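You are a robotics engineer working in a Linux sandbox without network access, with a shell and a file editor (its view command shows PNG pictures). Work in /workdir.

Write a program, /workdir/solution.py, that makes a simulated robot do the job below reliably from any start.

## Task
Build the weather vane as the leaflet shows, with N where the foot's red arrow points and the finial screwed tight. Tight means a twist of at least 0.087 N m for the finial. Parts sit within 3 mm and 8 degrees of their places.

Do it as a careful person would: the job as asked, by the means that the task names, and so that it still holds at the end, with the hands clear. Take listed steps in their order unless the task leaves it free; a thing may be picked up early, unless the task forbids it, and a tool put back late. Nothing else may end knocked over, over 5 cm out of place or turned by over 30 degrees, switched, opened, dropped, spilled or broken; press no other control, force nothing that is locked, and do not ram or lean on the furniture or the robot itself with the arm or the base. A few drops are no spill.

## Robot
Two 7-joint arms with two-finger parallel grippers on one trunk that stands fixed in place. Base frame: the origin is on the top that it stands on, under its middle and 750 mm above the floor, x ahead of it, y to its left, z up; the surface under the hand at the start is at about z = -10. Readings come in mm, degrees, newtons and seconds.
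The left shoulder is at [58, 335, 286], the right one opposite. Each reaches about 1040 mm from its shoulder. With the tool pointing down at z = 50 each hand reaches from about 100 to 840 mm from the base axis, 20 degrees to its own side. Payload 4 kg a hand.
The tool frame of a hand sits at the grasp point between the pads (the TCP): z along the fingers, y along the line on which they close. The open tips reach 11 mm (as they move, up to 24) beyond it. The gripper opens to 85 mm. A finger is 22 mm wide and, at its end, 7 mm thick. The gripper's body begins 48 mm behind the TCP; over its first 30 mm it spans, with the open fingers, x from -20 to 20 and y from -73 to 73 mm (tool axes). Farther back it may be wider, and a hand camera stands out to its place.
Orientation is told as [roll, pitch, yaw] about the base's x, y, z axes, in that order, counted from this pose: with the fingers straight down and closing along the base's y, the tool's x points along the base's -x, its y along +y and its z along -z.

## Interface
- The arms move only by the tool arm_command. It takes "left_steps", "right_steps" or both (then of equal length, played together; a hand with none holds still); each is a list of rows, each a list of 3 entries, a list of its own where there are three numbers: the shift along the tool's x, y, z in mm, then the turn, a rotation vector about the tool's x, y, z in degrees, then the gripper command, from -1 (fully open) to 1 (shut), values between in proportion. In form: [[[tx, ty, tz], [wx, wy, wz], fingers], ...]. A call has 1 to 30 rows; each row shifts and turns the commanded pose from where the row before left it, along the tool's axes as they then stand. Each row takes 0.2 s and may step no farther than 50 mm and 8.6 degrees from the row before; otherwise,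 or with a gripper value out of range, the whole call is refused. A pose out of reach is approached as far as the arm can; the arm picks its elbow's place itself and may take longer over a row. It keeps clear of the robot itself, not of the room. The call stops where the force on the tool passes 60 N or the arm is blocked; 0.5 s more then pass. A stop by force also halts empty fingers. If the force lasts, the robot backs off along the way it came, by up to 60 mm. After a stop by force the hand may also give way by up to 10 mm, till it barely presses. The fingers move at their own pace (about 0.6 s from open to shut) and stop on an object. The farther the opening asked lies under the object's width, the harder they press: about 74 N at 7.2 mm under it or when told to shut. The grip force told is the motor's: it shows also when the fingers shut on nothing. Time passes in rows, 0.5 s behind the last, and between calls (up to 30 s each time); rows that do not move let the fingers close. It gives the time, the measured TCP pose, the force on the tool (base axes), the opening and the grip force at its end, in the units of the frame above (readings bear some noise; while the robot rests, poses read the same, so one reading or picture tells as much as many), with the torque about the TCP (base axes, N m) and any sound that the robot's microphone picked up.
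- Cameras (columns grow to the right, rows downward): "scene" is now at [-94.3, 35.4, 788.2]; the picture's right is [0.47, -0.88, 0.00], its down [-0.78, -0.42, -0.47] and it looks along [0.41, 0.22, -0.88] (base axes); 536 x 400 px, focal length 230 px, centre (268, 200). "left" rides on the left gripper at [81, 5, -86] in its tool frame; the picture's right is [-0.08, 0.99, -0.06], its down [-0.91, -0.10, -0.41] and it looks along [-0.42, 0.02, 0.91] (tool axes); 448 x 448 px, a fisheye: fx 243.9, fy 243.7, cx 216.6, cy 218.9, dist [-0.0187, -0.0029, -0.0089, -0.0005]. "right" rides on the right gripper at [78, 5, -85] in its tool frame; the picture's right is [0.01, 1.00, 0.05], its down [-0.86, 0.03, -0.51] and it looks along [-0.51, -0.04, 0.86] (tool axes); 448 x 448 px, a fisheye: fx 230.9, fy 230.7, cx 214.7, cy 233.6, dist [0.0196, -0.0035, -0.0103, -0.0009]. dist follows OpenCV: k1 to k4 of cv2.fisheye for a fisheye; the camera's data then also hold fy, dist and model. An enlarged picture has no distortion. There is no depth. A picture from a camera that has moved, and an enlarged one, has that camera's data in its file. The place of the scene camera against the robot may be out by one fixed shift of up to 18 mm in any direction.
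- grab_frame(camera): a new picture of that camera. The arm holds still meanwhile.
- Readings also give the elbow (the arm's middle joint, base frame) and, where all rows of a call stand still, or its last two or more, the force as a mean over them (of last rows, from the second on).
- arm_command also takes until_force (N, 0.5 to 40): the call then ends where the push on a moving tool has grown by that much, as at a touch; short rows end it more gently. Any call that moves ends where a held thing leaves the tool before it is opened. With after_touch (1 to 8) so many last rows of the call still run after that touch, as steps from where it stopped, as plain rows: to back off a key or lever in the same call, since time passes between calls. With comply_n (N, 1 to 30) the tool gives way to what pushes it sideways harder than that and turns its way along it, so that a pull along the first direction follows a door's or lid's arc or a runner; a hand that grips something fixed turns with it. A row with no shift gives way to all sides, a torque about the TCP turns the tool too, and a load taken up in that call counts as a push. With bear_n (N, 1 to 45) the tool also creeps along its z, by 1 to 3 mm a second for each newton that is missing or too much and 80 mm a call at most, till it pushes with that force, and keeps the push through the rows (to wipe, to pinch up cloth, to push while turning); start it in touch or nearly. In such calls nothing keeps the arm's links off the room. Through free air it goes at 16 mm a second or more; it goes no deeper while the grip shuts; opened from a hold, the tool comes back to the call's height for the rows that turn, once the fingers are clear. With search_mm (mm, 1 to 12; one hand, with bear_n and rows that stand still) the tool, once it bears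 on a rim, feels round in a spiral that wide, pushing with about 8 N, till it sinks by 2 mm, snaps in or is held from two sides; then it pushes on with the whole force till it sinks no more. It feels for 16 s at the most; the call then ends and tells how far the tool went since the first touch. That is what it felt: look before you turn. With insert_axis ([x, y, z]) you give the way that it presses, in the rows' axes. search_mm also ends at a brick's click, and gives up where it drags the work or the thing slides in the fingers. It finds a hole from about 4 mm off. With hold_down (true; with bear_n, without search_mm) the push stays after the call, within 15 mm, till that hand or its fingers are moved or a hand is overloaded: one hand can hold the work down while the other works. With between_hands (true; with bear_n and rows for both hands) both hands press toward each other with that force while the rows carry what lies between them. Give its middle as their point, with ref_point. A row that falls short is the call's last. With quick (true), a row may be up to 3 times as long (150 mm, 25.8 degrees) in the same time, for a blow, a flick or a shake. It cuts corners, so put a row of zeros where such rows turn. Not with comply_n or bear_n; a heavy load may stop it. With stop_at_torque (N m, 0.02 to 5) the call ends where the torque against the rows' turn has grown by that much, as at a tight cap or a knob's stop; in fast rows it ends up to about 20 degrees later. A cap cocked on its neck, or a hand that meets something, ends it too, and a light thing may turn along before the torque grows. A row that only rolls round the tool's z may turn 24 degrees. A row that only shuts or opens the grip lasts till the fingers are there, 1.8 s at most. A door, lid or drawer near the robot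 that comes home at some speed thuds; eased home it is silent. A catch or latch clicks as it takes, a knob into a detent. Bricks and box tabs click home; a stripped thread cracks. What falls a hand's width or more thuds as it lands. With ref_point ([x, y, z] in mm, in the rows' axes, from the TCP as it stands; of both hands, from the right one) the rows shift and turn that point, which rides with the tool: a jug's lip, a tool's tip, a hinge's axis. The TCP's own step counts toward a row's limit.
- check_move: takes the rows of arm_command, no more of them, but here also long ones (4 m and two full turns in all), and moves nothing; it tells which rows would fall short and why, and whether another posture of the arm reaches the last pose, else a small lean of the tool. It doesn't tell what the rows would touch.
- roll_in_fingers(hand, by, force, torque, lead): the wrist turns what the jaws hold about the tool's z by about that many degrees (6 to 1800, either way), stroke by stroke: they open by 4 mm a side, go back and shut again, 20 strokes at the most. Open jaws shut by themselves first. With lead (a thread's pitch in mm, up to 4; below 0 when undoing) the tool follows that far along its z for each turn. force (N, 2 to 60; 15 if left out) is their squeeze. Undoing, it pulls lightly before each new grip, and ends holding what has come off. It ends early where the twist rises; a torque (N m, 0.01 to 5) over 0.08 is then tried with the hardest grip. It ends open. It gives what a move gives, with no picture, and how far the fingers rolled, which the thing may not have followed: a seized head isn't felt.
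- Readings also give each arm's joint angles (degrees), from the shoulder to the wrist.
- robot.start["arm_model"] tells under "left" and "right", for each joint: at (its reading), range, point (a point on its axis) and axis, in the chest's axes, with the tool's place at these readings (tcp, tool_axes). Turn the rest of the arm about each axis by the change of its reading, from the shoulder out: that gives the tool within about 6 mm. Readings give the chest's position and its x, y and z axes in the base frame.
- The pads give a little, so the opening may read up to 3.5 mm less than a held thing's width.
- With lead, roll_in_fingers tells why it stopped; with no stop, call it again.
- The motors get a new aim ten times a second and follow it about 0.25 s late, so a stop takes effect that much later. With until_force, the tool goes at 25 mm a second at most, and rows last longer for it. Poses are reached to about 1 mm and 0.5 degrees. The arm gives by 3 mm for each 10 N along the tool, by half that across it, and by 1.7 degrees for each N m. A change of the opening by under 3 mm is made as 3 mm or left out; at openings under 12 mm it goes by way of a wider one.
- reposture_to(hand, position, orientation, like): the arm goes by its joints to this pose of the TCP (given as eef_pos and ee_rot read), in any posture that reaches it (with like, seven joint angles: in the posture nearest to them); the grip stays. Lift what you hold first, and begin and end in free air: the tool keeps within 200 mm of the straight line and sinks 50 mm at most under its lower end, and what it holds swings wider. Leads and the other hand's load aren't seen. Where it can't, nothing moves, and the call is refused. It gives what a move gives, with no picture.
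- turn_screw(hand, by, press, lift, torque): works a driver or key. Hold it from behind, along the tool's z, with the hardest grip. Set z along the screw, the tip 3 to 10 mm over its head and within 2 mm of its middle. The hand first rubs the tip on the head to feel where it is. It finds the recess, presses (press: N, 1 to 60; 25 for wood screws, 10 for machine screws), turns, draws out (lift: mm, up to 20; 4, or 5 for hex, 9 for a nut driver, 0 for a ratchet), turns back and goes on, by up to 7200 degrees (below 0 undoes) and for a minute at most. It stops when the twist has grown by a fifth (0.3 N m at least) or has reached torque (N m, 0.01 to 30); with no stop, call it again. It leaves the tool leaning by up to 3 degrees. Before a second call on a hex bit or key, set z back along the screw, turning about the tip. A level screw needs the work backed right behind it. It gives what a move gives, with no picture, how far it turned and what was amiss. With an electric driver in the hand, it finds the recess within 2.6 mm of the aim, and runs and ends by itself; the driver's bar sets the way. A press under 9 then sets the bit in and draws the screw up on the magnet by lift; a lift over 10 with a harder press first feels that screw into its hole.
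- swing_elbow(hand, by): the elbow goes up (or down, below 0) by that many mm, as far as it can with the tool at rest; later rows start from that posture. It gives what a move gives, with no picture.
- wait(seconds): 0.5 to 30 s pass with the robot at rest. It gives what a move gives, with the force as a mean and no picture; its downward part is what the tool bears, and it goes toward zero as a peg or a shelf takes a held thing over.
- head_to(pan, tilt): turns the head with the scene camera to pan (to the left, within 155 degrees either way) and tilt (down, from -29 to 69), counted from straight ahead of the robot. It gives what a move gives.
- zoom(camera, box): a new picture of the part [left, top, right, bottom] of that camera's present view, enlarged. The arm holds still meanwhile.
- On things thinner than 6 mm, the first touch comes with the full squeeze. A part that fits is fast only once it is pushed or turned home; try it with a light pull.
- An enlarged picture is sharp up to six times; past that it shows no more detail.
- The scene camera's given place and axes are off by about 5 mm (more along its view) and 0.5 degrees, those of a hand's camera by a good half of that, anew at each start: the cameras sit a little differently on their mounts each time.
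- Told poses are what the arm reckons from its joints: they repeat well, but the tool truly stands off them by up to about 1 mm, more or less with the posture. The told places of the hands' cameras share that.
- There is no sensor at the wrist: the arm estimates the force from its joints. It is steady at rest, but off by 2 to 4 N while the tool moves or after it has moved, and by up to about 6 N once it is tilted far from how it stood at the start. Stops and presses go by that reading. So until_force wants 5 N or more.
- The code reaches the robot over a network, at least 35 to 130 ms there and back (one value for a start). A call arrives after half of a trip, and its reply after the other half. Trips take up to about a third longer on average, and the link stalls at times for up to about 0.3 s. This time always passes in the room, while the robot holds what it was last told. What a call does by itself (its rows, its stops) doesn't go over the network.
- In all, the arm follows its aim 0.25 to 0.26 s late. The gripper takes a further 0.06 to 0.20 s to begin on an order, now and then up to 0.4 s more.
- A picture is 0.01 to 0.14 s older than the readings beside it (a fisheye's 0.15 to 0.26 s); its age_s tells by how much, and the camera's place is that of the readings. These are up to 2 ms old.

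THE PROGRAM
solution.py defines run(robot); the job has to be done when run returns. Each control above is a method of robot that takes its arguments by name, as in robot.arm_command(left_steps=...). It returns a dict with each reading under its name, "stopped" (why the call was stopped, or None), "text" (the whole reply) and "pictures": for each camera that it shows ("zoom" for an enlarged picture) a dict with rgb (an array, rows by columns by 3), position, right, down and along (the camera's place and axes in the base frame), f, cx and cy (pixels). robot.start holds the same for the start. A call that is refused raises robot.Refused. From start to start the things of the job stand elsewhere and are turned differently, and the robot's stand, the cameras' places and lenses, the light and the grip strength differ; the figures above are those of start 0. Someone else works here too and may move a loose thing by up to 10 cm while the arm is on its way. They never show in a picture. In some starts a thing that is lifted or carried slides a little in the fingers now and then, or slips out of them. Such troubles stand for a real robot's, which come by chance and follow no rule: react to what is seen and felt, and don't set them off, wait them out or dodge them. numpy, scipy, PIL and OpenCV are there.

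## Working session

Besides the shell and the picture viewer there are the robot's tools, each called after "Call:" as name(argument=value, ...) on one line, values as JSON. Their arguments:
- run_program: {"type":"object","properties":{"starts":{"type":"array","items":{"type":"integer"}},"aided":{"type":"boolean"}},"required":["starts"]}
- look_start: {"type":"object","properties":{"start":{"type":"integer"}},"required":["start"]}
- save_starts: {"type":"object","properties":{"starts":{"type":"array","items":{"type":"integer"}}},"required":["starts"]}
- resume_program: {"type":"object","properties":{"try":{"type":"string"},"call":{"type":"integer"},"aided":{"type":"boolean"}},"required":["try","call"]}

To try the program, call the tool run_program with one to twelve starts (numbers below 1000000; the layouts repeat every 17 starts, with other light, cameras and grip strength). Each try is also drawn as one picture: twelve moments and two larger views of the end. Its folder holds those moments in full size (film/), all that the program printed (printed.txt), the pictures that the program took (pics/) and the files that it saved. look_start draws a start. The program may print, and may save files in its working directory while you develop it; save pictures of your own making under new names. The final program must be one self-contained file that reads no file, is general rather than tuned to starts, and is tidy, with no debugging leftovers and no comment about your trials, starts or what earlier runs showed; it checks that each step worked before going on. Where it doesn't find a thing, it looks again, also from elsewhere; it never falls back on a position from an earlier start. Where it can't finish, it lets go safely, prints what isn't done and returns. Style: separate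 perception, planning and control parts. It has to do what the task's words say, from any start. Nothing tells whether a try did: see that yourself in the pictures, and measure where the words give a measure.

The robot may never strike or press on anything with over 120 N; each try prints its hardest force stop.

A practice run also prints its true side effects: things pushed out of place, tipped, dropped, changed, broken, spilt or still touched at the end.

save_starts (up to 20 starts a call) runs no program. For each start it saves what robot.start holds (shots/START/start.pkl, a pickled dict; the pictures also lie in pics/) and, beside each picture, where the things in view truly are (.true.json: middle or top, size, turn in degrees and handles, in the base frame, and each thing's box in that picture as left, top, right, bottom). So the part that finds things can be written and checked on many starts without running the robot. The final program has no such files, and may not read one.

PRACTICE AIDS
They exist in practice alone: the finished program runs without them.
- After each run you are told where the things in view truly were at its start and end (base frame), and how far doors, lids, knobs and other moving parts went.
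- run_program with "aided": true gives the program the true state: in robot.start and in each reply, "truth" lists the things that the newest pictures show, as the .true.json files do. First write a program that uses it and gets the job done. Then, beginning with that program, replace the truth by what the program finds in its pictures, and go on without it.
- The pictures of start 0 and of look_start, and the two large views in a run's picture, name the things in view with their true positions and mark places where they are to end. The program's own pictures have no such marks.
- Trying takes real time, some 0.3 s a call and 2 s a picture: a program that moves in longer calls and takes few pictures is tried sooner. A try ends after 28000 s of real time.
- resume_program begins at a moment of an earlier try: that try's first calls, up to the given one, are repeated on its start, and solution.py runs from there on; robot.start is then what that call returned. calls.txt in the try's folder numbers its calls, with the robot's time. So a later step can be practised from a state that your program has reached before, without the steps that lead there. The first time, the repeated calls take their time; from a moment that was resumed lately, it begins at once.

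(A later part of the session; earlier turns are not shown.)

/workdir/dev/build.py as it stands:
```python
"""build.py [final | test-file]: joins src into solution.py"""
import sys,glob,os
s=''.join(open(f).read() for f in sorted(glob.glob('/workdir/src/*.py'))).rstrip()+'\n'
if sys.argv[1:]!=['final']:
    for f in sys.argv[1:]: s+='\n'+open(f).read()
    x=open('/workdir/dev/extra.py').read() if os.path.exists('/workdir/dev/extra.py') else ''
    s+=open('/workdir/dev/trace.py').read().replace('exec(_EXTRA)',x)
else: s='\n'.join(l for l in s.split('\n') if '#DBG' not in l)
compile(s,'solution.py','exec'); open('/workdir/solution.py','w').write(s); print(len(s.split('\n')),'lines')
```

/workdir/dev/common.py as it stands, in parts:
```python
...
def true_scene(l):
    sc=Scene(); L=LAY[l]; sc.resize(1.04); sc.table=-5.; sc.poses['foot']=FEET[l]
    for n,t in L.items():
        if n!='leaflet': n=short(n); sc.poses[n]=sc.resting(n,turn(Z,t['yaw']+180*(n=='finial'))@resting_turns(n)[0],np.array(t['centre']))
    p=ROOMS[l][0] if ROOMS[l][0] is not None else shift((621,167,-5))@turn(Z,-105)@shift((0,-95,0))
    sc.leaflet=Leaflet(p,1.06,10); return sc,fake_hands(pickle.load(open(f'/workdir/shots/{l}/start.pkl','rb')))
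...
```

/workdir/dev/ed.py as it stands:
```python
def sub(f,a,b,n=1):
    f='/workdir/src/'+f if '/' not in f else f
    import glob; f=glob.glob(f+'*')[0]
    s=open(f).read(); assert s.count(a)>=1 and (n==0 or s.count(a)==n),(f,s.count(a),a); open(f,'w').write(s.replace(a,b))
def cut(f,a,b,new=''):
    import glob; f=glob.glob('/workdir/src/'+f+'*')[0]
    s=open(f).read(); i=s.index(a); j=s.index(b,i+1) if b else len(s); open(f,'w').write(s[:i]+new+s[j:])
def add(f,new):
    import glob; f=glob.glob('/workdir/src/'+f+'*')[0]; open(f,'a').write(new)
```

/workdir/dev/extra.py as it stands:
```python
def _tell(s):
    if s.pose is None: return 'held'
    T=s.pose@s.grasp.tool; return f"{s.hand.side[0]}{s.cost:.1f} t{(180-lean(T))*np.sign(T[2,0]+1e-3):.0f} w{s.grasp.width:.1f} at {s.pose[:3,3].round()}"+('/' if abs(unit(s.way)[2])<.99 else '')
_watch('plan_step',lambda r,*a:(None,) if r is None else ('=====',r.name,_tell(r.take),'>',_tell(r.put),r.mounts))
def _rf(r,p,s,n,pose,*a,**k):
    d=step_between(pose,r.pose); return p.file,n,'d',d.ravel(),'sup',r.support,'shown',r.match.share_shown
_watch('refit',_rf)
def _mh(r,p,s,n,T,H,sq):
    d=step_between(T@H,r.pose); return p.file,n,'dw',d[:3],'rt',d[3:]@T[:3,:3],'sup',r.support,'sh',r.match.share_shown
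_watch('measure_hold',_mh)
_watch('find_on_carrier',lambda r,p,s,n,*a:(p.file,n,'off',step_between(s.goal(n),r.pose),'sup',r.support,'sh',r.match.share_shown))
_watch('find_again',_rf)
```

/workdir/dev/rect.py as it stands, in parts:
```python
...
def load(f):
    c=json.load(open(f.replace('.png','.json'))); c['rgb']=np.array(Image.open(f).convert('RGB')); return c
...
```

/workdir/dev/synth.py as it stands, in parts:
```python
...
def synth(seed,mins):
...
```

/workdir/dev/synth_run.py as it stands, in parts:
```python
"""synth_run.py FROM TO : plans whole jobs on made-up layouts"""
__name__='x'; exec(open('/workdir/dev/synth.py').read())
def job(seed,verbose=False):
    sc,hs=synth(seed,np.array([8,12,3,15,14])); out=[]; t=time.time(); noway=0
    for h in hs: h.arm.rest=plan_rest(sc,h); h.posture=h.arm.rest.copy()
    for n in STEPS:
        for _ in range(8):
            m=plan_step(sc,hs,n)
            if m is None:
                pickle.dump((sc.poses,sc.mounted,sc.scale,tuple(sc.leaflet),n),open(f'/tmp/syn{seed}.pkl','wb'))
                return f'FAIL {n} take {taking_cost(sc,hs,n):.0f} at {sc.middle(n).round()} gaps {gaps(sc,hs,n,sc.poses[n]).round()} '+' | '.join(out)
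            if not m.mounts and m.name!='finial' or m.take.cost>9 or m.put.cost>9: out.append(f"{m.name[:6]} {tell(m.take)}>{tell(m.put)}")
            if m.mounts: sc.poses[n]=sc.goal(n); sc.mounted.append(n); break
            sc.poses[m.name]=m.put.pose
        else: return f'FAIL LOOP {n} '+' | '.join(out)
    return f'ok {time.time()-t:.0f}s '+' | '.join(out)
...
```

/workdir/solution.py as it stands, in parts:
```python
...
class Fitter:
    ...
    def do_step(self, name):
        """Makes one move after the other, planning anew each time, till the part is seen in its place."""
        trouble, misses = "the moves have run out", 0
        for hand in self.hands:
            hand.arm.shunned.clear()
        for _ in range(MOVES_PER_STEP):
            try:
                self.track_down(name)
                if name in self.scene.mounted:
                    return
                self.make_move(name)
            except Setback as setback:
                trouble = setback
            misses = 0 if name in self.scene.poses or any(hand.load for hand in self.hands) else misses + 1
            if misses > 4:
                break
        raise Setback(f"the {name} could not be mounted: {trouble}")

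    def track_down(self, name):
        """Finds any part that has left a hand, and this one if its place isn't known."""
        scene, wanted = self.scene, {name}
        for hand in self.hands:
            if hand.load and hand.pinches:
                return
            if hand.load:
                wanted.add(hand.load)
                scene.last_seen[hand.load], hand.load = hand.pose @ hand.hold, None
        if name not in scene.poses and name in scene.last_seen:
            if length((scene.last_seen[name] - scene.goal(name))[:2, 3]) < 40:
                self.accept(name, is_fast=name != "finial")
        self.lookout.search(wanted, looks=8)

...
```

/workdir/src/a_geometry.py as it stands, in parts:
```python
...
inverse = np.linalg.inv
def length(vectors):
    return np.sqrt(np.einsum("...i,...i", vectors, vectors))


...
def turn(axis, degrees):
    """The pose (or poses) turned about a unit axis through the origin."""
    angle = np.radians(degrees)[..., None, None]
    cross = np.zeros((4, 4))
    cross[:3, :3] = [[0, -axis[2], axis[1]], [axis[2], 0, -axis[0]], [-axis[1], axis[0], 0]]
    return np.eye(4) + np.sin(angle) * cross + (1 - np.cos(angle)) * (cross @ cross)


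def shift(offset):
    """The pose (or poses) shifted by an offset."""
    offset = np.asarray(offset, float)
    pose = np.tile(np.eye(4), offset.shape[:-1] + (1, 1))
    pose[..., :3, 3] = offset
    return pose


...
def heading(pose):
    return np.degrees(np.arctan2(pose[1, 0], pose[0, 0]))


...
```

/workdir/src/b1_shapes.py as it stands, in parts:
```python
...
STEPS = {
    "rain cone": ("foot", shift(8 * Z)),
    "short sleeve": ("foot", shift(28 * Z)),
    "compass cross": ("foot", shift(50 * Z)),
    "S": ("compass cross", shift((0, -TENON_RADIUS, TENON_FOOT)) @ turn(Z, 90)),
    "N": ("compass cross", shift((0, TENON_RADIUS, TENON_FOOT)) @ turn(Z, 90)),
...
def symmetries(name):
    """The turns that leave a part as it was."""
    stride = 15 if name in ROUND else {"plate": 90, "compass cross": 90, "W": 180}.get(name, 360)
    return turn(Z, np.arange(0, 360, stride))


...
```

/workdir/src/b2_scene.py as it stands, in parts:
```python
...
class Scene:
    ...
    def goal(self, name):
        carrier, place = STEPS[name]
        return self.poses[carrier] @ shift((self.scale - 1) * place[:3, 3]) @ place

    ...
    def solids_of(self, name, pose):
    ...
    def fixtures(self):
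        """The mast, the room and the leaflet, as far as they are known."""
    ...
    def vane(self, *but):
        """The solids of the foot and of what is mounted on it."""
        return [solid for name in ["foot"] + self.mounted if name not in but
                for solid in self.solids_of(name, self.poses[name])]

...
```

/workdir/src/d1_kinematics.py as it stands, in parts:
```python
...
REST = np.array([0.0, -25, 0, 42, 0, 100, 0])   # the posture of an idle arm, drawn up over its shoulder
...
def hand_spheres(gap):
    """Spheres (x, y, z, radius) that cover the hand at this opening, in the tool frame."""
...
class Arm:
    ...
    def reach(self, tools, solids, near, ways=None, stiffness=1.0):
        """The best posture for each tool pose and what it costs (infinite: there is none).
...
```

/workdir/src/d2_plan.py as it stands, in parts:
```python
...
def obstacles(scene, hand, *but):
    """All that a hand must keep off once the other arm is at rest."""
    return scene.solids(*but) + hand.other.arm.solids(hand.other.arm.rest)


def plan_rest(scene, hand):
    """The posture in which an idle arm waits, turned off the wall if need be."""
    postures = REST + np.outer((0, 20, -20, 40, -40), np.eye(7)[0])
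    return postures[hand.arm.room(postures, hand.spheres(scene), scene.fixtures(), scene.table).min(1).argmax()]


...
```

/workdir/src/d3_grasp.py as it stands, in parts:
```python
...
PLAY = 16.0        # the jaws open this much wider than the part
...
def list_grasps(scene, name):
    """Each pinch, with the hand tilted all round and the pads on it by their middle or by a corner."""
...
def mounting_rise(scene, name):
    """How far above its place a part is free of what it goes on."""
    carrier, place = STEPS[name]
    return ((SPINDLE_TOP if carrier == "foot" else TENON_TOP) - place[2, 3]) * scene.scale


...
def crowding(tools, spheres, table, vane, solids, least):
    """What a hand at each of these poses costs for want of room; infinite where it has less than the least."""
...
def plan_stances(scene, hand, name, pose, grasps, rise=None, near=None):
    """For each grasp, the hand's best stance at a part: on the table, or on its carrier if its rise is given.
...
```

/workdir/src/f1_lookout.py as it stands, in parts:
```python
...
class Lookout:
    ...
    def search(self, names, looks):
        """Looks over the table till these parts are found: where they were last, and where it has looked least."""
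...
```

Call:
run_program(starts=[200,201,202,203,204,205,206,207,208,209,210,211])

```text
start 200: the program ran to its end; ended at 1064 s after 464 calls; force stops 0; side effects: none; picture: runs/038_start200/film.png
truly, at the start (base frame, mm): rain cone middle [122.0, 169.0, 5.0], turned 66.0 degrees; short sleeve middle [118.0, 466.0, 6.0], turned 74.0 degrees; compass cross middle [421.0, 429.0, 8.0], turned -126.0 degrees; copper ball middle [287.0, 640.0, 10.0], turned 155.0 degrees; long sleeve middle [207.0, 653.0, 16.0], turned -95.0 degrees; bearing ring middle [446.0, 570.0, 0.0], turned 36.0 degrees; fish vane middle [5.0, -157.0, 19.0], turned 143.0 degrees; north letter middle [142.0, 46.0, 24.0], turned 56.0 degrees; east letter middle [336.0, 85.0, 24.0], turned -16.0 degrees; south letter middle [278.0, 58.0, 24.0], turned -38.0 degrees; west letter middle [226.0, -122.0, 24.0], turned 90.0 degrees; finial middle [423.0, 3.0, 6.0], turned -124.0 degrees; leaflet middle [619.0, 182.0, 133.0], turned -100.0 degrees
truly, at the end (base frame, mm): rain cone middle [290.0, 184.0, 13.0], turned -78.0 degrees; short sleeve middle [290.0, 184.0, 35.0], turned -55.0 degrees; compass cross middle [290.0, 185.0, 60.0], turned 81.0 degrees; copper ball middle [290.0, 185.0, 89.0], turned 55.0 degrees; long sleeve middle [290.0, 184.0, 126.0], turned 165.0 degrees; bearing ring middle [291.0, 185.0, 152.0], turned -3.0 degrees; fish vane middle [291.0, 186.0, 181.0], turned -100.0 degrees; north letter middle [377.0, 170.0, 86.0], turned -9.0 degrees; east letter middle [276.0, 97.0, 86.0], turned -99.0 degrees; south letter middle [203.0, 199.0, 86.0], turned -9.0 degrees; west letter middle [305.0, 272.0, 86.0], turned 81.0 degrees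; finial middle [290.0, 185.0, 209.0], turned 50.0 degrees
The weather vane is built and its finial is tight.

start 201: the program ran to its end; ended at 1240 s after 530 calls; force stops 0; side effects: none; picture: runs/038_start201/film.png
truly, at the start (base frame, mm): rain cone middle [143.0, 793.0, 1.0], turned -135.0 degrees; short sleeve middle [367.0, 657.0, 2.0], turned -95.0 degrees; compass cross middle [340.0, 489.0, 4.0], turned -113.0 degrees; copper ball middle [5.0, 510.0, 6.0], turned 92.0 degrees; long sleeve middle [152.0, 697.0, 11.0], turned -18.0 degrees; bearing ring middle [146.0, 377.0, -4.0], turned 53.0 degrees; fish vane middle [372.0, -212.0, 15.0], turned -117.0 degrees; north letter middle [211.0, -104.0, 20.0], turned 51.0 degrees; east letter middle [325.0, 212.0, 20.0], turned -116.0 degrees; south letter middle [307.0, 46.0, 20.0], turned 89.0 degrees; west letter middle [252.0, -223.0, 20.0], turned -157.0 degrees; finial middle [219.0, 91.0, 2.0], turned -84.0 degrees
truly, at the end (base frame, mm): rain cone middle [244.0, 280.0, 9.0], turned 139.0 degrees; short sleeve middle [244.0, 282.0, 31.0], turned -164.0 degrees; compass cross middle [244.0, 281.0, 56.0], turned -174.0 degrees; copper ball middle [244.0, 282.0, 85.0], turned -39.0 degrees; long sleeve middle [244.0, 281.0, 122.0], turned -73.0 degrees; bearing ring middle [244.0, 281.0, 147.0], turned 40.0 degrees; fish vane middle [244.0, 282.0, 177.0], turned -85.0 degrees; north letter middle [332.0, 291.0, 82.0], turned 6.0 degrees; east letter middle [254.0, 193.0, 82.0], turned -83.0 degrees; south letter middle [157.0, 272.0, 82.0], turned 6.0 degrees; west letter middle [235.0, 369.0, 82.0], turned -84.0 degrees; finial middle [244.0, 281.0, 204.0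], turned 48.0 degrees
The weather vane is built and its finial is tight.

start 202: the program ran to its end; ended at 1611 s after 693 calls; force stops 0; side effects: none; picture: runs/038_start202/film.png
truly, at the start (base frame, mm): rain cone middle [594.0, 470.0, 10.0], turned 140.0 degrees; short sleeve middle [475.0, 533.0, 11.0], turned -91.0 degrees; compass cross middle [325.0, 426.0, 13.0], turned 89.0 degrees; copper ball middle [194.0, 171.0, 15.0], turned -28.0 degrees; long sleeve middle [388.0, 145.0, 20.0], turned -106.0 degrees; bearing ring middle [386.0, 675.0, 5.0], turned -179.0 degrees; fish vane middle [106.0, -144.0, 24.0], turned 174.0 degrees; north letter middle [541.0, 643.0, 29.0], turned -59.0 degrees; east letter middle [87.0, 152.0, 29.0], turned 45.0 degrees; south letter middle [327.0, 56.0, 29.0], turned 115.0 degrees; west letter middle [-134.0, -69.0, 29.0], turned -169.0 degrees; finial middle [244.0, -8.0, 11.0], turned 53.0 degrees; leaflet middle [535.0, 56.0, 132.0], turned -133.0 degrees
truly, at the end (base frame, mm): rain cone middle [292.0, 203.0, 18.0], turned 66.0 degrees; short sleeve middle [293.0, 205.0, 40.0], turned -150.0 degrees; compass cross middle [292.0, 204.0, 65.0], turned 46.0 degrees; copper ball middle [292.0, 204.0, 94.0], turned -27.0 degrees; long sleeve middle [293.0, 203.0, 130.0], turned -105.0 degrees; bearing ring middle [292.0, 204.0, 156.0], turned -178.0 degrees; fish vane middle [294.0, 205.0, 185.0], turned -134.0 degrees; north letter middle [355.0, 142.0, 91.0], turned -44.0 degrees; east letter middle [231.0, 141.0, 91.0], turned -134.0 degrees; south letter middle [229.0, 266.0, 91.0], turned -44.0 degrees; west letter middle [354.0, 267.0, 91.0], turned -134.0 degrees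; finial middle [292.0, 204.0, 213.0], turned -61.0 degrees
The weather vane is built and its finial is tight.

start 203: the program ran to its end; ended at 1291 s after 521 calls; force stops 0; side effects: none; picture: runs/038_start203/film.png
truly, at the start (base frame, mm): rain cone middle [136.0, 239.0, 7.0], turned 169.0 degrees; short sleeve middle [193.0, -32.0, 8.0], turned -128.0 degrees; compass cross middle [360.0, 32.0, 10.0], turned -91.0 degrees; copper ball middle [17.0, 219.0, 12.0], turned 111.0 degrees; long sleeve middle [78.0, -20.0, 17.0], turned -98.0 degrees; bearing ring middle [199.0, 245.0, 1.0], turned -143.0 degrees; fish vane middle [443.0, -293.0, 20.0], turned 74.0 degrees; north letter middle [261.0, -315.0, 25.0], turned 45.0 degrees; east letter middle [474.0, -540.0, 25.0], turned -119.0 degrees; south letter middle [389.0, -157.0, 25.0], turned 47.0 degrees; west letter middle [246.0, -397.0, 25.0], turned -166.0 degrees; finial middle [202.0, -352.0, 7.0], turned 19.0 degrees; leaflet middle [612.0, -113.0, 121.0], turned -75.0 degrees
truly, at the end (base frame, mm): rain cone middle [258.0, -185.0, 15.0], turned 164.0 degrees; short sleeve middle [258.0, -185.0, 36.0], turned -134.0 degrees; compass cross middle [258.0, -184.0, 61.0], turned -171.0 degrees; copper ball middle [258.0, -185.0, 90.0], turned 104.0 degrees; long sleeve middle [257.0, -185.0, 125.0], turned -135.0 degrees; bearing ring middle [258.0, -184.0, 151.0], turned 92.0 degrees; fish vane middle [257.0, -183.0, 180.0], turned -81.0 degrees; north letter middle [344.0, -171.0, 86.0], turned 9.0 degrees; east letter middle [271.0, -270.0, 86.0], turned -81.0 degrees; south letter middle [172.0, -198.0, 86.0], turned 9.0 degrees; west letter middle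 [244.0, -98.0, 86.0], turned -81.0 degrees; finial middle [258.0, -184.0, 207.0], turned 169.0 degrees
The weather vane is built and its finial is tight.

start 204: the program ran to its end; ended at 1261 s after 569 calls; force stops 0; side effects: none; picture: runs/038_start204/film.png
truly, at the start (base frame, mm): rain cone middle [311.0, 738.0, 1.0], turned -103.0 degrees; short sleeve middle [475.0, 684.0, 2.0], turned 147.0 degrees; compass cross middle [285.0, 452.0, 4.0], turned -41.0 degrees; copper ball middle [314.0, 150.0, 6.0], turned -40.0 degrees; long sleeve middle [469.0, 471.0, 11.0], turned -106.0 degrees; bearing ring middle [291.0, 671.0, -5.0], turned 109.0 degrees; fish vane middle [287.0, 13.0, 14.0], turned -39.0 degrees; north letter middle [455.0, 158.0, 20.0], turned 102.0 degrees; east letter middle [461.0, 308.0, 20.0], turned 112.0 degrees; south letter middle [255.0, -66.0, 20.0], turned -80.0 degrees; west letter middle [90.0, 68.0, 20.0], turned 168.0 degrees; finial middle [131.0, -34.0, 1.0], turned 82.0 degrees; leaflet middle [621.0, 167.0, 120.0], turned -105.0 degrees
truly, at the end (base frame, mm): rain cone middle [305.0, 282.0, 9.0], turned -159.0 degrees; short sleeve middle [305.0, 282.0, 31.0], turned 75.0 degrees; compass cross middle [305.0, 282.0, 56.0], turned -100.0 degrees; copper ball middle [305.0, 282.0, 85.0], turned -81.0 degrees; long sleeve middle [305.0, 282.0, 122.0], turned -116.0 degrees; bearing ring middle [305.0, 282.0, 148.0], turned 114.0 degrees; fish vane middle [305.0, 282.0, 177.0], turned -100.0 degrees; north letter middle [392.0, 266.0, 82.0], turned -11.0 degrees; east letter middle [289.0, 195.0, 82.0], turned -100.0 degrees; south letter middle [218.0, 298.0, 82.0], turned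 -9.0 degrees; west letter middle [321.0, 370.0, 82.0], turned -100.0 degrees; finial middle [305.0, 282.0, 205.0], turned 163.0 degrees
The weather vane is built and its finial is tight.

start 205: the program ran to its end; ended at 1444 s after 603 calls; force stops 0; side effects: none; picture: runs/038_start205/film.png
truly, at the start (base frame, mm): rain cone middle [234.0, 320.0, 6.0], turned 47.0 degrees; short sleeve middle [495.0, 223.0, 7.0], turned -38.0 degrees; compass cross middle [576.0, 352.0, 9.0], turned -114.0 degrees; copper ball middle [670.0, 672.0, 11.0], turned 164.0 degrees; long sleeve middle [450.0, 135.0, 16.0], turned -127.0 degrees; bearing ring middle [543.0, 611.0, 0.0], turned 10.0 degrees; fish vane middle [325.0, 85.0, 19.0], turned 158.0 degrees; north letter middle [225.0, 186.0, 25.0], turned 74.0 degrees; east letter middle [331.0, 358.0, 25.0], turned 50.0 degrees; south letter middle [145.0, 281.0, 25.0], turned -146.0 degrees; west letter middle [84.0, -178.0, 25.0], turned -148.0 degrees; finial middle [102.0, 179.0, 6.0], turned -131.0 degrees; leaflet middle [597.0, -18.0, 128.0], turned -139.0 degrees
truly, at the end (base frame, mm): rain cone middle [377.0, 229.0, 14.0], turned 29.0 degrees; compass cross middle [378.0, 230.0, 62.0], turned -47.0 degrees; copper ball middle [377.0, 230.0, 91.0], turned 73.0 degrees; long sleeve middle [377.0, 229.0, 128.0], turned -100.0 degrees; bearing ring middle [378.0, 230.0, 155.0], turned -7.0 degrees; fish vane middle [378.0, 230.0, 185.0], turned -137.0 degrees; north letter middle [440.0, 164.0, 88.0], turned -47.0 degrees; east letter middle [312.0, 168.0, 88.0], turned -137.0 degrees; south letter middle [316.0, 295.0, 88.0], turned -47.0 degrees; west letter middle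 [444.0, 291.0, 88.0], turned -137.0 degrees; finial middle [377.0, 230.0, 213.0], turned 128.0 degrees
The weather vane is built and its finial is tight.

start 206: the program ran to its end; ended at 1361 s after 550 calls; force stops 0; side effects: none; picture: runs/038_start206/film.png
truly, at the start (base frame, mm): rain cone middle [299.0, 134.0, 1.0], turned -160.0 degrees; short sleeve middle [393.0, 770.0, 2.0], turned 44.0 degrees; compass cross middle [284.0, 533.0, 4.0], turned -51.0 degrees; copper ball middle [386.0, 296.0, 6.0], turned 13.0 degrees; long sleeve middle [82.0, 561.0, 11.0], turned -131.0 degrees; bearing ring middle [364.0, 822.0, -4.0], turned 161.0 degrees; fish vane middle [52.0, -120.0, 14.0], turned -26.0 degrees; north letter middle [104.0, 193.0, 19.0], turned -67.0 degrees; east letter middle [160.0, -99.0, 19.0], turned -34.0 degrees; south letter middle [298.0, 212.0, 19.0], turned -131.0 degrees; west letter middle [221.0, 831.0, 19.0], turned -52.0 degrees; finial middle [266.0, -19.0, 2.0], turned 159.0 degrees; leaflet middle [593.0, 306.0, 116.0], turned -106.0 degrees
truly, at the end (base frame, mm): rain cone middle [232.0, 290.0, 9.0], turned -118.0 degrees; compass cross middle [232.0, 290.0, 53.0], turned -92.0 degrees; copper ball middle [232.0, 290.0, 81.0], turned -18.0 degrees; long sleeve middle [233.0, 289.0, 115.0], turned 136.0 degrees; bearing ring middle [232.0, 290.0, 139.0], turned 131.0 degrees; fish vane middle [233.0, 291.0, 167.0], turned -92.0 degrees; north letter middle [316.0, 288.0, 78.0], turned -2.0 degrees; east letter middle [230.0, 207.0, 78.0], turned -91.0 degrees; south letter middle [149.0, 293.0, 78.0], turned -2.0 degrees; west letter middle [235.0, 374.0, 78.0], turned 90.0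 degrees; finial middle [233.0, 290.0, 193.0], turned -163.0 degrees
The weather vane is built and its finial is tight.

start 207: the program ran to its end; ended at 1262 s after 527 calls; force stops 0; side effects: none; picture: runs/038_start207/film.png
truly, at the start (base frame, mm): rain cone middle [743.0, 482.0, 4.0], turned -105.0 degrees; short sleeve middle [241.0, 139.0, 5.0], turned -160.0 degrees; compass cross middle [396.0, 430.0, 7.0], turned -15.0 degrees; copper ball middle [336.0, 688.0, 9.0], turned -167.0 degrees; long sleeve middle [-30.0, 75.0, 14.0], turned -99.0 degrees; bearing ring middle [295.0, 618.0, -1.0], turned -75.0 degrees; fish vane middle [151.0, 79.0, 17.0], turned -69.0 degrees; north letter middle [586.0, 607.0, 22.0], turned 151.0 degrees; east letter middle [52.0, -115.0, 22.0], turned -169.0 degrees; south letter middle [206.0, -103.0, 22.0], turned 123.0 degrees; west letter middle [347.0, 168.0, 22.0], turned -150.0 degrees; finial middle [64.0, 239.0, 4.0], turned -161.0 degrees; leaflet middle [624.0, 135.0, 130.0], turned -138.0 degrees
truly, at the end (base frame, mm): rain cone middle [324.0, 267.0, 12.0], turned 179.0 degrees; short sleeve middle [323.0, 265.0, 33.0], turned 155.0 degrees; compass cross middle [324.0, 266.0, 57.0], turned -45.0 degrees; copper ball middle [324.0, 266.0, 85.0], turned 148.0 degrees; long sleeve middle [324.0, 266.0, 120.0], turned -24.0 degrees; bearing ring middle [323.0, 266.0, 145.0], turned -59.0 degrees; fish vane middle [324.0, 267.0, 173.0], turned -135.0 degrees; north letter middle [384.0, 206.0, 82.0], turned -45.0 degrees; east letter middle [264.0, 205.0, 82.0], turned -135.0 degrees; south letter middle [263.0, 326.0, 82.0], turned -45.0 degrees; west letter middle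 [384.0, 326.0, 82.0], turned -135.0 degrees; finial middle [323.0, 266.0, 200.0], turned -27.0 degrees
The weather vane is built and its finial is tight.

start 208: the program ran to its end; ended at 1141 s after 466 calls; force stops 0; side effects: none; picture: runs/038_start208/film.png
truly, at the start (base frame, mm): rain cone middle [140.0, -184.0, 5.0], turned -114.0 degrees; short sleeve middle [222.0, -36.0, 6.0], turned 76.0 degrees; compass cross middle [520.0, 260.0, 8.0], turned 132.0 degrees; copper ball middle [243.0, 378.0, 10.0], turned -131.0 degrees; long sleeve middle [471.0, -106.0, 16.0], turned 4.0 degrees; bearing ring middle [41.0, 234.0, 0.0], turned -5.0 degrees; fish vane middle [420.0, -352.0, 19.0], turned 135.0 degrees; north letter middle [341.0, -471.0, 24.0], turned -3.0 degrees; east letter middle [380.0, -524.0, 24.0], turned -49.0 degrees; south letter middle [241.0, -258.0, 24.0], turned 115.0 degrees; west letter middle [280.0, -382.0, 24.0], turned 94.0 degrees; finial middle [303.0, -559.0, 5.0], turned 105.0 degrees; leaflet middle [638.0, -243.0, 122.0], turned -92.0 degrees
truly, at the end (base frame, mm): rain cone middle [326.0, -153.0, 13.0], turned -91.0 degrees; short sleeve middle [326.0, -153.0, 36.0], turned 113.0 degrees; compass cross middle [326.0, -153.0, 61.0], turned 97.0 degrees; copper ball middle [327.0, -153.0, 91.0], turned -94.0 degrees; long sleeve middle [326.0, -154.0, 128.0], turned 10.0 degrees; bearing ring middle [326.0, -154.0, 155.0], turned 1.0 degrees; fish vane middle [326.0, -153.0, 185.0], turned -84.0 degrees; north letter middle [416.0, -142.0, 88.0], turned 7.0 degrees; east letter middle [336.0, -243.0, 88.0], turned -84.0 degrees; south letter middle [236.0, -163.0, 88.0],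 turned 7.0 degrees; west letter middle [315.0, -63.0, 88.0], turned 97.0 degrees; finial middle [326.0, -153.0, 213.0], turned 87.0 degrees
The weather vane is built and its finial is tight.

start 209: the program ran to its end; ended at 1143 s after 487 calls; force stops 0; side effects: none; picture: runs/038_start209/film.png
truly, at the start (base frame, mm): rain cone middle [421.0, -93.0, 1.0], turned 51.0 degrees; short sleeve middle [216.0, 366.0, 2.0], turned -63.0 degrees; compass cross middle [285.0, 94.0, 4.0], turned 28.0 degrees; copper ball middle [91.0, -40.0, 6.0], turned 134.0 degrees; long sleeve middle [312.0, 284.0, 12.0], turned -77.0 degrees; bearing ring middle [92.0, 242.0, -4.0], turned -60.0 degrees; fish vane middle [501.0, -460.0, 15.0], turned 33.0 degrees; north letter middle [187.0, -358.0, 20.0], turned 144.0 degrees; east letter middle [282.0, -352.0, 20.0], turned -130.0 degrees; south letter middle [362.0, -630.0, 20.0], turned 9.0 degrees; west letter middle [422.0, -258.0, 20.0], turned 133.0 degrees; finial middle [225.0, -464.0, 2.0], turned -135.0 degrees; leaflet middle [630.0, 7.0, 124.0], turned -74.0 degrees
truly, at the end (base frame, mm): rain cone middle [306.0, -167.0, 9.0], turned 49.0 degrees; short sleeve middle [305.0, -167.0, 32.0], turned 116.0 degrees; compass cross middle [305.0, -167.0, 57.0], turned -166.0 degrees; copper ball middle [306.0, -168.0, 87.0], turned 163.0 degrees; long sleeve middle [306.0, -168.0, 125.0], turned -48.0 degrees; bearing ring middle [305.0, -168.0, 152.0], turned -47.0 degrees; fish vane middle [306.0, -166.0, 182.0], turned -76.0 degrees; north letter middle [394.0, -146.0, 84.0], turned 14.0 degrees; east letter middle [327.0, -255.0, 84.0], turned -76.0 degrees; south letter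 middle [217.0, -189.0, 84.0], turned 14.0 degrees; west letter middle [284.0, -79.0, 84.0], turned 104.0 degrees; finial middle [306.0, -168.0, 210.0], turned -87.0 degrees
The weather vane is built and its finial is tight.

start 210: the program ran to its end; ended at 1394 s after 565 calls; force stops 0; side effects: none; picture: runs/038_start210/film.png
truly, at the start (base frame, mm): rain cone middle [356.0, 498.0, 1.0], turned 0.0 degrees; short sleeve middle [294.0, 85.0, 2.0], turned -87.0 degrees; compass cross middle [344.0, 219.0, 4.0], turned 53.0 degrees; copper ball middle [139.0, -3.0, 6.0], turned -158.0 degrees; long sleeve middle [528.0, 462.0, 12.0], turned 115.0 degrees; bearing ring middle [510.0, 396.0, -4.0], turned 123.0 degrees; fish vane middle [236.0, -375.0, 15.0], turned -95.0 degrees; north letter middle [114.0, -123.0, 20.0], turned -89.0 degrees; east letter middle [-4.0, -438.0, 20.0], turned -149.0 degrees; south letter middle [311.0, -101.0, 20.0], turned 53.0 degrees; west letter middle [227.0, -84.0, 20.0], turned -179.0 degrees; finial middle [135.0, -409.0, 2.0], turned 140.0 degrees
truly, at the end (base frame, mm): rain cone middle [261.0, -3.0, 9.0], turned -89.0 degrees; short sleeve middle [263.0, -2.0, 32.0], turned -87.0 degrees; compass cross middle [262.0, -3.0, 57.0], turned 76.0 degrees; copper ball middle [262.0, -3.0, 87.0], turned 159.0 degrees; long sleeve middle [263.0, -3.0, 124.0], turned 177.0 degrees; bearing ring middle [262.0, -4.0, 151.0], turned 109.0 degrees; fish vane middle [262.0, -3.0, 180.0], turned -104.0 degrees; north letter middle [350.0, -25.0, 84.0], turned -14.0 degrees; east letter middle [241.0, -90.0, 84.0], turned -104.0 degrees; south letter middle [175.0, 19.0, 84.0], turned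 -14.0 degrees; west letter middle [284.0, 85.0, 84.0], turned -104.0 degrees; finial middle [262.0, -3.0, 209.0], turned 123.0 degrees
The weather vane is built and its finial is tight.

start 211: the program ran to its end; ended at 1402 s after 575 calls; force stops 0; side effects: none; picture: runs/038_start211/film.png
truly, at the start (base frame, mm): rain cone middle [326.0, 318.0, 5.0], turned 27.0 degrees; short sleeve middle [-17.0, 646.0, 6.0], turned 17.0 degrees; compass cross middle [240.0, 491.0, 8.0], turned 170.0 degrees; copper ball middle [23.0, 466.0, 10.0], turned 62.0 degrees; long sleeve middle [202.0, 367.0, 15.0], turned 114.0 degrees; bearing ring middle [187.0, 709.0, -1.0], turned 6.0 degrees; fish vane middle [430.0, 9.0, 18.0], turned 170.0 degrees; north letter middle [248.0, 45.0, 23.0], turned -161.0 degrees; east letter middle [65.0, -139.0, 23.0], turned 152.0 degrees; south letter middle [277.0, -279.0, 23.0], turned -122.0 degrees; west letter middle [292.0, 170.0, 23.0], turned 53.0 degrees; finial middle [223.0, 178.0, 5.0], turned 174.0 degrees; leaflet middle [545.0, 284.0, 132.0], turned -94.0 degrees
truly, at the end (base frame, mm): rain cone middle [203.0, 285.0, 13.0], turned 44.0 degrees; compass cross middle [203.0, 286.0, 59.0], turned 93.0 degrees; copper ball middle [203.0, 286.0, 88.0], turned 5.0 degrees; long sleeve middle [203.0, 286.0, 124.0], turned -124.0 degrees; bearing ring middle [203.0, 286.0, 150.0], turned 9.0 degrees; fish vane middle [203.0, 287.0, 179.0], turned -87.0 degrees; north letter middle [290.0, 291.0, 85.0], turned 3.0 degrees; east letter middle [207.0, 199.0, 85.0], turned -87.0 degrees; south letter middle [116.0, 283.0, 85.0], turned 2.0 degrees; west letter middle [199.0, 374.0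, 85.0], turned 93.0 degrees; finial middle [203.0, 286.0, 206.0], turned -86.0 degrees
The weather vane is built and its finial is tight.
```

View /workdir/runs/038_start202/film.png

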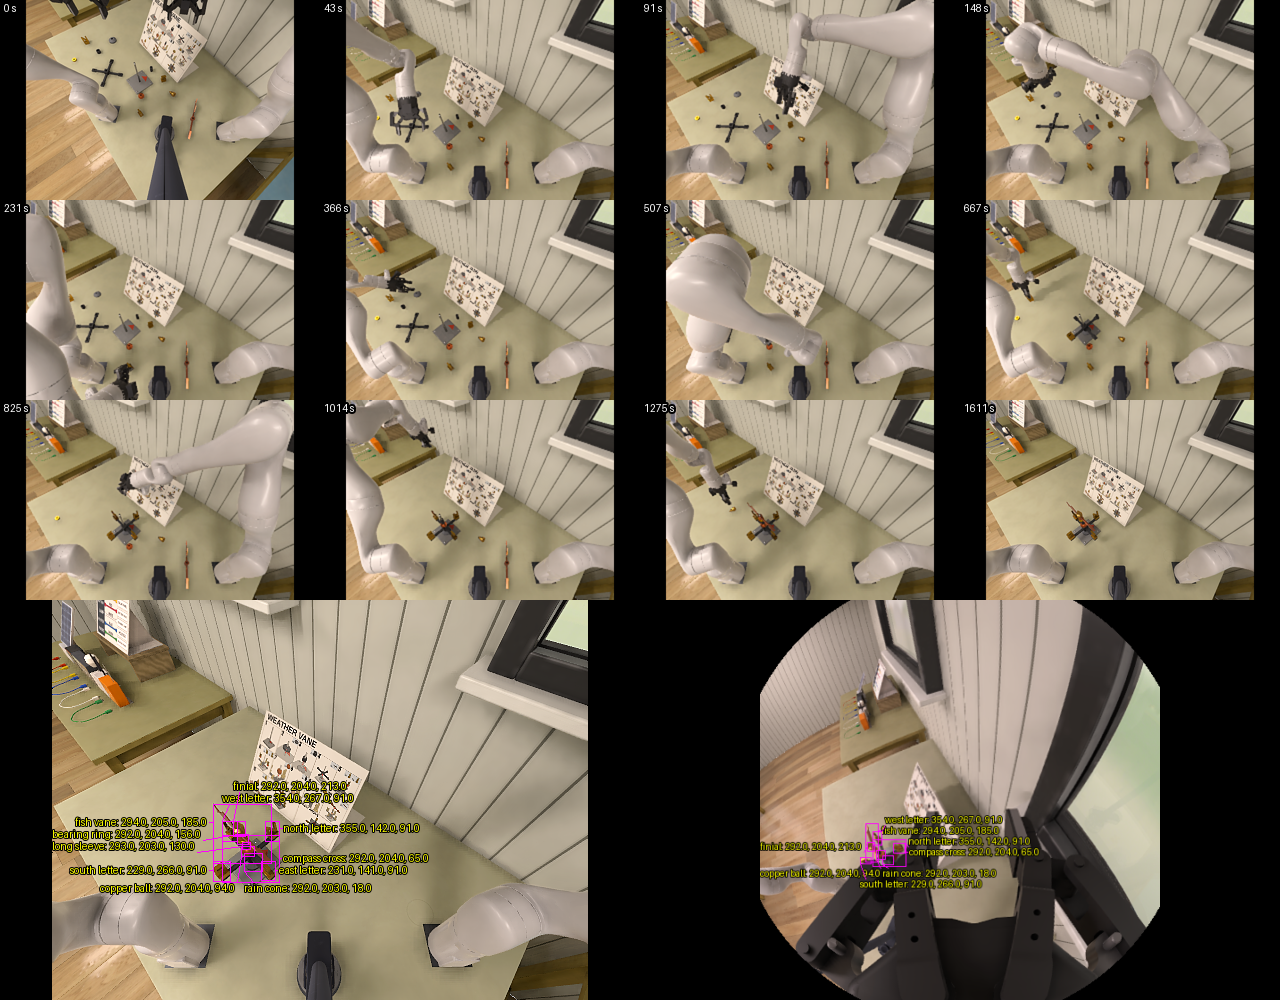

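```bash
cd /workdir; cp -r src /tmp/src_038; cp solution.py /tmp/solution_038.py; grep -v " ok " /tmp/s[ab].txt | cut -c1-300; wc -l /tmp/s[ab].txt; tail -30 runs/038_start202/calls.txt | cut -c1-220; cat runs/038_start202/printed.txt
```

```text
/tmp/sa.txt:9 FAIL S take 0 at [ 266. -185.   23.] gaps [188. 257. 416. 355. 119. 252. 493.   3.] 
 10 /tmp/sa.txt
 21 /tmp/sb.txt
 31 total
662 1399.2 s arm_command
663 1399.3 s zoom
664 1402.3 s arm_command
665 1402.4 s zoom
666 1404.4 s arm_command
667 1405.7 s arm_command
668 1409.5 s arm_command
669 1409.6 s zoom
670 1412.5 s reposture_to
671 1413.4 s reposture_to
672 1414.2 s arm_command
673 1414.4 s zoom
674 1415.5 s arm_command
675 1418.1 s arm_command
676 1425.0 s arm_command
677 1433.6 s arm_command
678 1435.8 s arm_command
679 1436.7 s arm_command
680 1437.5 s arm_command
681 1497.2 s roll_in_fingers
682 1570.9 s roll_in_fingers
683 1597.7 s roll_in_fingers
684 1598.6 s arm_command
685 1600.8 s arm_command
686 1602.0 s reposture_to
687 1604.6 s reposture_to
688 1605.7 s wait
689 1605.8 s zoom
690 1608.6 s reposture_to
691 1611.3 s reposture_to
The weather vane is built and its finial is tight.
```

```bash
cd /workdir; cat > /tmp/s9.py <<'EOF'
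__name__='x'; exec(open('/workdir/dev/synth.py').read())
seed=int(sys.argv[1])
sc,hs=synth(seed,np.array([8,12,3,15,14]))
sc.poses,sc.mounted,_,_,name=pickle.load(open(f'/tmp/syn{seed}.pkl','rb'))
for h in hs: h.arm.rest=plan_rest(sc,h); h.posture=h.arm.rest.copy()
print('foot',sc.poses['foot'][:3,3],heading(sc.poses['foot']),'leaflet',(inverse(sc.poses['foot'])@sc.leaflet.pose)[:2,3],'goal',sc.goal(name)[:3,3])
pose=sc.goal(name); grasps=list_grasps(sc,name); hands=hs
for hand in hands:
    poses=pose@symmetries(name); tools=np.concatenate([poses@g.tool for g in grasps]); W=np.repeat([g.width for g in grasps],len(poses))
    ok=(np.abs(tools[:,2,1])<=.35)&(tools[:,2,2]<=.05); out=[('tilt',ok.sum())]
    groups={'table':None,'vane':sc.vane(name),'fix':sc.fixtures(),'loose':[s for n in sc.poses if n not in (name,'foot',*sc.mounted) for s in sc.solids_of(n,sc.poses[n])],'col':[h.arm.column[0] for h in hands],'arm':hand.other.arm.solids(REST)[2:],'plate':[h.arm.column[1] for h in hands]}
    for gname,solids in groups.items():
        for w in set(W):
            for gap in (w+PLAY,w+2):
                j=np.flatnonzero(ok&(W==w))
                ok[j]=np.isfinite(crowding(tools[j],hand_spheres(round(gap)),sc.table,solids if gname=='vane' else [],solids if gname not in('vane','table') else [],1.2))
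        out.append((gname,ok.sum()))
    p,c=hand.arm.reach(tools[ok],obstacles(sc,hand,name),hand.posture); out.append(('reach',np.isfinite(c).sum()))
    st=plan_stances(sc,hand,name,pose,grasps,mounting_rise(sc,name)); out.append(('stances',sum(np.isfinite(s.cost) for s in st)))
    print(hand.side,' '.join(f'{a}:{b}' for a,b in out),round(min(s.cost for s in st),1))
for l in range(17):
    s2,h2=true_scene(l); g=(s2.poses['foot']@shift((0,-88,0)))[:2,3]; print(l,s2.poses['foot'][:2,3].round(),round(heading(s2.poses['foot'])),round(min(length(g-h.arm.shoulder[:2]) for h in h2)),end=' | ')
EOF
python3 /tmp/s9.py 9
```

```text
foot [189.08 302.47  -4.82] -81.4098918604144 leaflet [ 10.4  278.14] goal [105.74 289.88  54.68]
left tilt:672 table:622 vane:411 fix:411 loose:392 col:0 arm:0 plate:0 reach:0 stances:0 inf
right tilt:672 table:622 vane:411 fix:411 loose:392 col:0 arm:0 plate:0 reach:0 stances:0 inf
0 [314. 300.] -101 168 | 1 [384. 209.] -138 271 | 2 [234. 301.] -92 90 | 3 [331. 263.] -135 208 | 4 [ 344. -146.] -85 264 | 5 [ 290. -170.] -77 200 | 6 [271.  -9.] -106 339 | 7 [222. 289.] -87 87 | 8 [251. 281.] -90 114 | 9 [204. 149.] -120 153 | 10 [ 310. -209.] -58 191 | 11 [292. -33.] -94 335 | 12 [278. -22.] -102 353 | 13 [317. 178.] -98 220 | 14 [235. 287.] -85 101 | 15 [301. 212.] -134 187 | 16 [ 259. -192.] -81 168 | 
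```

```bash
cd /workdir; cat > /tmp/ft.py <<'EOF'
import glob,re,numpy as np,collections
D={}
for f in sorted(glob.glob('/workdir/runs/*/log.txt')):
    n=int(re.search(r'start(\d+)',f).group(1))
    for l in open(f):
        m=re.search(r'calibrate#\d+ \S+ \[([^\]]*)\] (\S+) (\S+)',l)
        if m: D[n]=[*map(float,m.group(1).split()),float(m.group(2)),float(m.group(3))]; break
for l in range(17):
    A=np.array([v for n,v in D.items() if n%17==l]); 
    g=A[:,:2]+85*A[:,4:]*np.column_stack([np.sin(np.radians(A[:,3])),-np.cos(np.radians(A[:,3]))])
    d=np.hypot(g[:,0]-58,np.abs(g[:,1])-335)
    print(l,len(A),'x',A[:,0].min(),A[:,0].max(),'y',A[:,1].min(),A[:,1].max(),'yaw',A[:,3].min(),A[:,3].max(),'d',np.sort(d).round())
EOF
python3 /tmp/ft.py; ls shots/7 shots/7/pics; head -c 900 shots/7/pics/*scene.true.json
```

```text
0 5 x 305.1 305.7 y 281.1 281.7 yaw -100.43 -100.3 d [164. 165. 165. 165. 166.]
1 6 x 376.8 378.2 y 229.6 230.6 yaw -136.51 -136.43 d [260. 261. 261. 261. 261. 262.]
2 4 x 232.6 233.4 y 289.7 290.5 yaw -91.78 -91.64 d [101. 102. 102. 102.]
3 5 x 323.3 323.8 y 265.0 265.8 yaw -134.91 -134.66 d [206. 206. 206. 206. 206.]
4 5 x 325.7 326.5 y -154.1 -153.3 yaw -84.4 -84.16 d [248. 249. 249. 249. 249.]
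5 5 x 305.0 306.2 y -168.2 -167.2 yaw -76.4 -76.15 d [216. 216. 217. 217. 217.]
6 4 x 261.5 262.9 y -3.4 -2.7 yaw -104.15 -103.93 d [337. 338. 338. 338.]
7 5 x 202.8 203.5 y 285.7 286.9 yaw -87.48 -87.39 d [78. 79. 79. 79. 79.]
8 5 x 266.2 266.9 y 265.5 266.1 yaw -90.33 -90.13 d [137. 138. 138. 138. 138.]
9 4 x 194.4 194.7 y 135.3 136.1 yaw -120.75 -120.58 d [170. 170. 171. 171.]
10 4 x 313.2 315.0 y -200.5 -199.6 yaw -57.62 -57.45 d [206. 207. 207. 208.]
11 4 x 293.4 295.0 y -38.2 -37.4 yaw -92.88 -92.65 d [335. 335. 336. 336.]
12 4 x 278.1 278.8 y -23.1 -22.0 yaw -102.46 -102.27 d [357. 357. 357. 358.]
13 6 x 290.1 291.0 y 184.2 185.2 yaw -99.4 -99.29 d [199. 200. 200. 200. 200. 200.]
14 5 x 243.8 244.6 y 281.0 281.5 yaw -85.31 -85.14 d [116. 116. 116. 116. 117.]
15 5 x 291.6 292.7 y 202.9 204.8 yaw -133.8 -133.56 d [184. 184. 185. 185. 186.]
16 5 x 257.3 258.3 y -185.3 -184.1 yaw -81.19 -80.95 d [178. 178. 178. 178. 179.]
shots/7:
pics
start.pkl

shots/7/pics:
000_left.json
000_left.png
000_left.true.json
000_right.json
000_right.png
000_right.true.json
000_scene.json
000_scene.png
000_scene.true.json
{"time_s": 0.0, "things": [{"name": "rain cone", "centre": [326.0, 318.0, 5.0], "size": [54.0, 54.0, 21.0], "yaw": 27.0, "tilt": 0, "foot_top_z": [-6.0, 15.0], "box": [257, 138, 272, 152]}, {"name": "short sleeve", "centre": [-17.0, 646.0, 6.0], "size": [27.0, 27.0, 23.0], "yaw": 17.0, "tilt": 0, "foot_top_z": [-6.0, 17.0], "box": [128, 170, 138, 179]}, {"name": "compass cross", "centre": [240.0, 491.0, 8.0], "size": [204.0, 204.0, 27.0], "yaw": 170.0, "tilt": 0, "foot_top_z": [-6.0, 21.0], "box": [192, 122, 234, 159]}, {"name": "copper ball", "centre": [23.0, 466.0, 10.0], "size": [37.0, 37.0, 31.0], "yaw": 62.0, "tilt": 0, "foot_top_z": [-6.0, 25.0], "box": [175, 184,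 186, 195]}, {"name": "long sleeve", "centre": [202.0, 367.0, 15.0], "size": [19.0, 19.0, 41.0], "yaw": 114.0, "tilt": 0, "foot_top_z": [-6.0, 36.0], "box": [231, 157, 237, 167]}, {"name": "bearing ring", "centre": [187.0,
```

```bash
cd /workdir; cat > /tmp/s10.py <<'EOF'
__name__='x'; exec(open('/workdir/dev/synth.py').read())
sc,hs=true_scene(7)
for ang in (0,20,40,60):
  out=[]
  for d in (82,78,75,72,69,66):
    g=np.array([58+d*np.cos(np.radians(ang)),335-d*np.sin(np.radians(ang)),-5])
    sc.poses={'foot':shift(g+88.4*X)@turn(Z,-90)}; sc.mounted=[]
    for n in list(STEPS)[:3]: sc.poses[n]=sc.goal(n); sc.mounted.append(n)
    for h in hs: h.arm.rest=plan_rest(sc,h); h.posture=h.arm.rest.copy()
    out.append((d,[round(float(min(s.cost for s in plan_stances(sc,h,'S',sc.goal('S'),list_grasps(sc,'S'),mounting_rise(sc,'S')))),1) for h in hs]))
  print(ang,out)
EOF
python3 /tmp/s10.py
```

```text
0 [(82, [inf, inf]), (78, [inf, inf]), (75, [inf, inf]), (72, [inf, inf]), (69, [inf, inf]), (66, [inf, inf])]
20 [(82, [inf, inf]), (78, [inf, inf]), (75, [inf, inf]), (72, [inf, inf]), (69, [inf, inf]), (66, [inf, inf])]
40 [(82, [7.2, 5.4]), (78, [9.8, 8.2]), (75, [inf, inf]), (72, [inf, inf]), (69, [inf, inf]), (66, [inf, inf])]
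60 [(82, [5.1, 3.4]), (78, [5.9, 3.9]), (75, [6.3, 4.6]), (72, [7.0, 5.3]), (69, [8.2, 6.4]), (66, [12.8, 11.0])]
```

```bash
cd /workdir; cmp solution.py /tmp/solution_038.py && echo same; sed -i 's/for ang in (0,20,40,60)/for ang in (0,20)/; s/(82,78,75,72,69,66)/(110,100,95,90,87,84)/' /tmp/s10.py; python3 /tmp/s10.py; grep -v " ok " /tmp/s[ab].txt | cut -c1-300; wc -l /tmp/s[ab].txt; pgrep -af synth_run
```

```text
same
0 [(110, [4.4, 4.0]), (100, [5.3, 6.4]), (95, [6.0, 10.0]), (90, [7.1, 17.5]), (87, [9.6, inf]), (84, [inf, inf])]
20 [(110, [4.4, 2.8]), (100, [4.5, 3.0]), (95, [5.0, 3.5]), (90, [6.4, 4.6]), (87, [7.7, 6.0]), (84, [11.5, 10.0])]
/tmp/sa.txt:9 FAIL S take 0 at [ 266. -185.   23.] gaps [188. 257. 416. 355. 119. 252. 493.   3.] 
 20 /tmp/sa.txt
 30 /tmp/sb.txt
 50 total
```

```bash
cd /workdir; python3 - <<'EOF'
import sys; sys.path.insert(0,'/workdir/dev')
from ed import *
sub('f2','''            except Setback as setback:
                trouble = setback
''','''            except Setback as setback:
                print(f"Setback with the {name}: {setback}.")
                trouble = setback
''')
sub('f2','''            if hand.load:
                wanted.add(hand.load)
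''','''            if hand.load:
                print(f"The {hand.load} is no longer in the {hand.side} hand.")
                wanted.add(hand.load)
''')
EOF
python3 dev/build.py final; python3 /tmp/unused.py; awk 'length>120' solution.py | wc -l
```

```text
2058 lines
0
```

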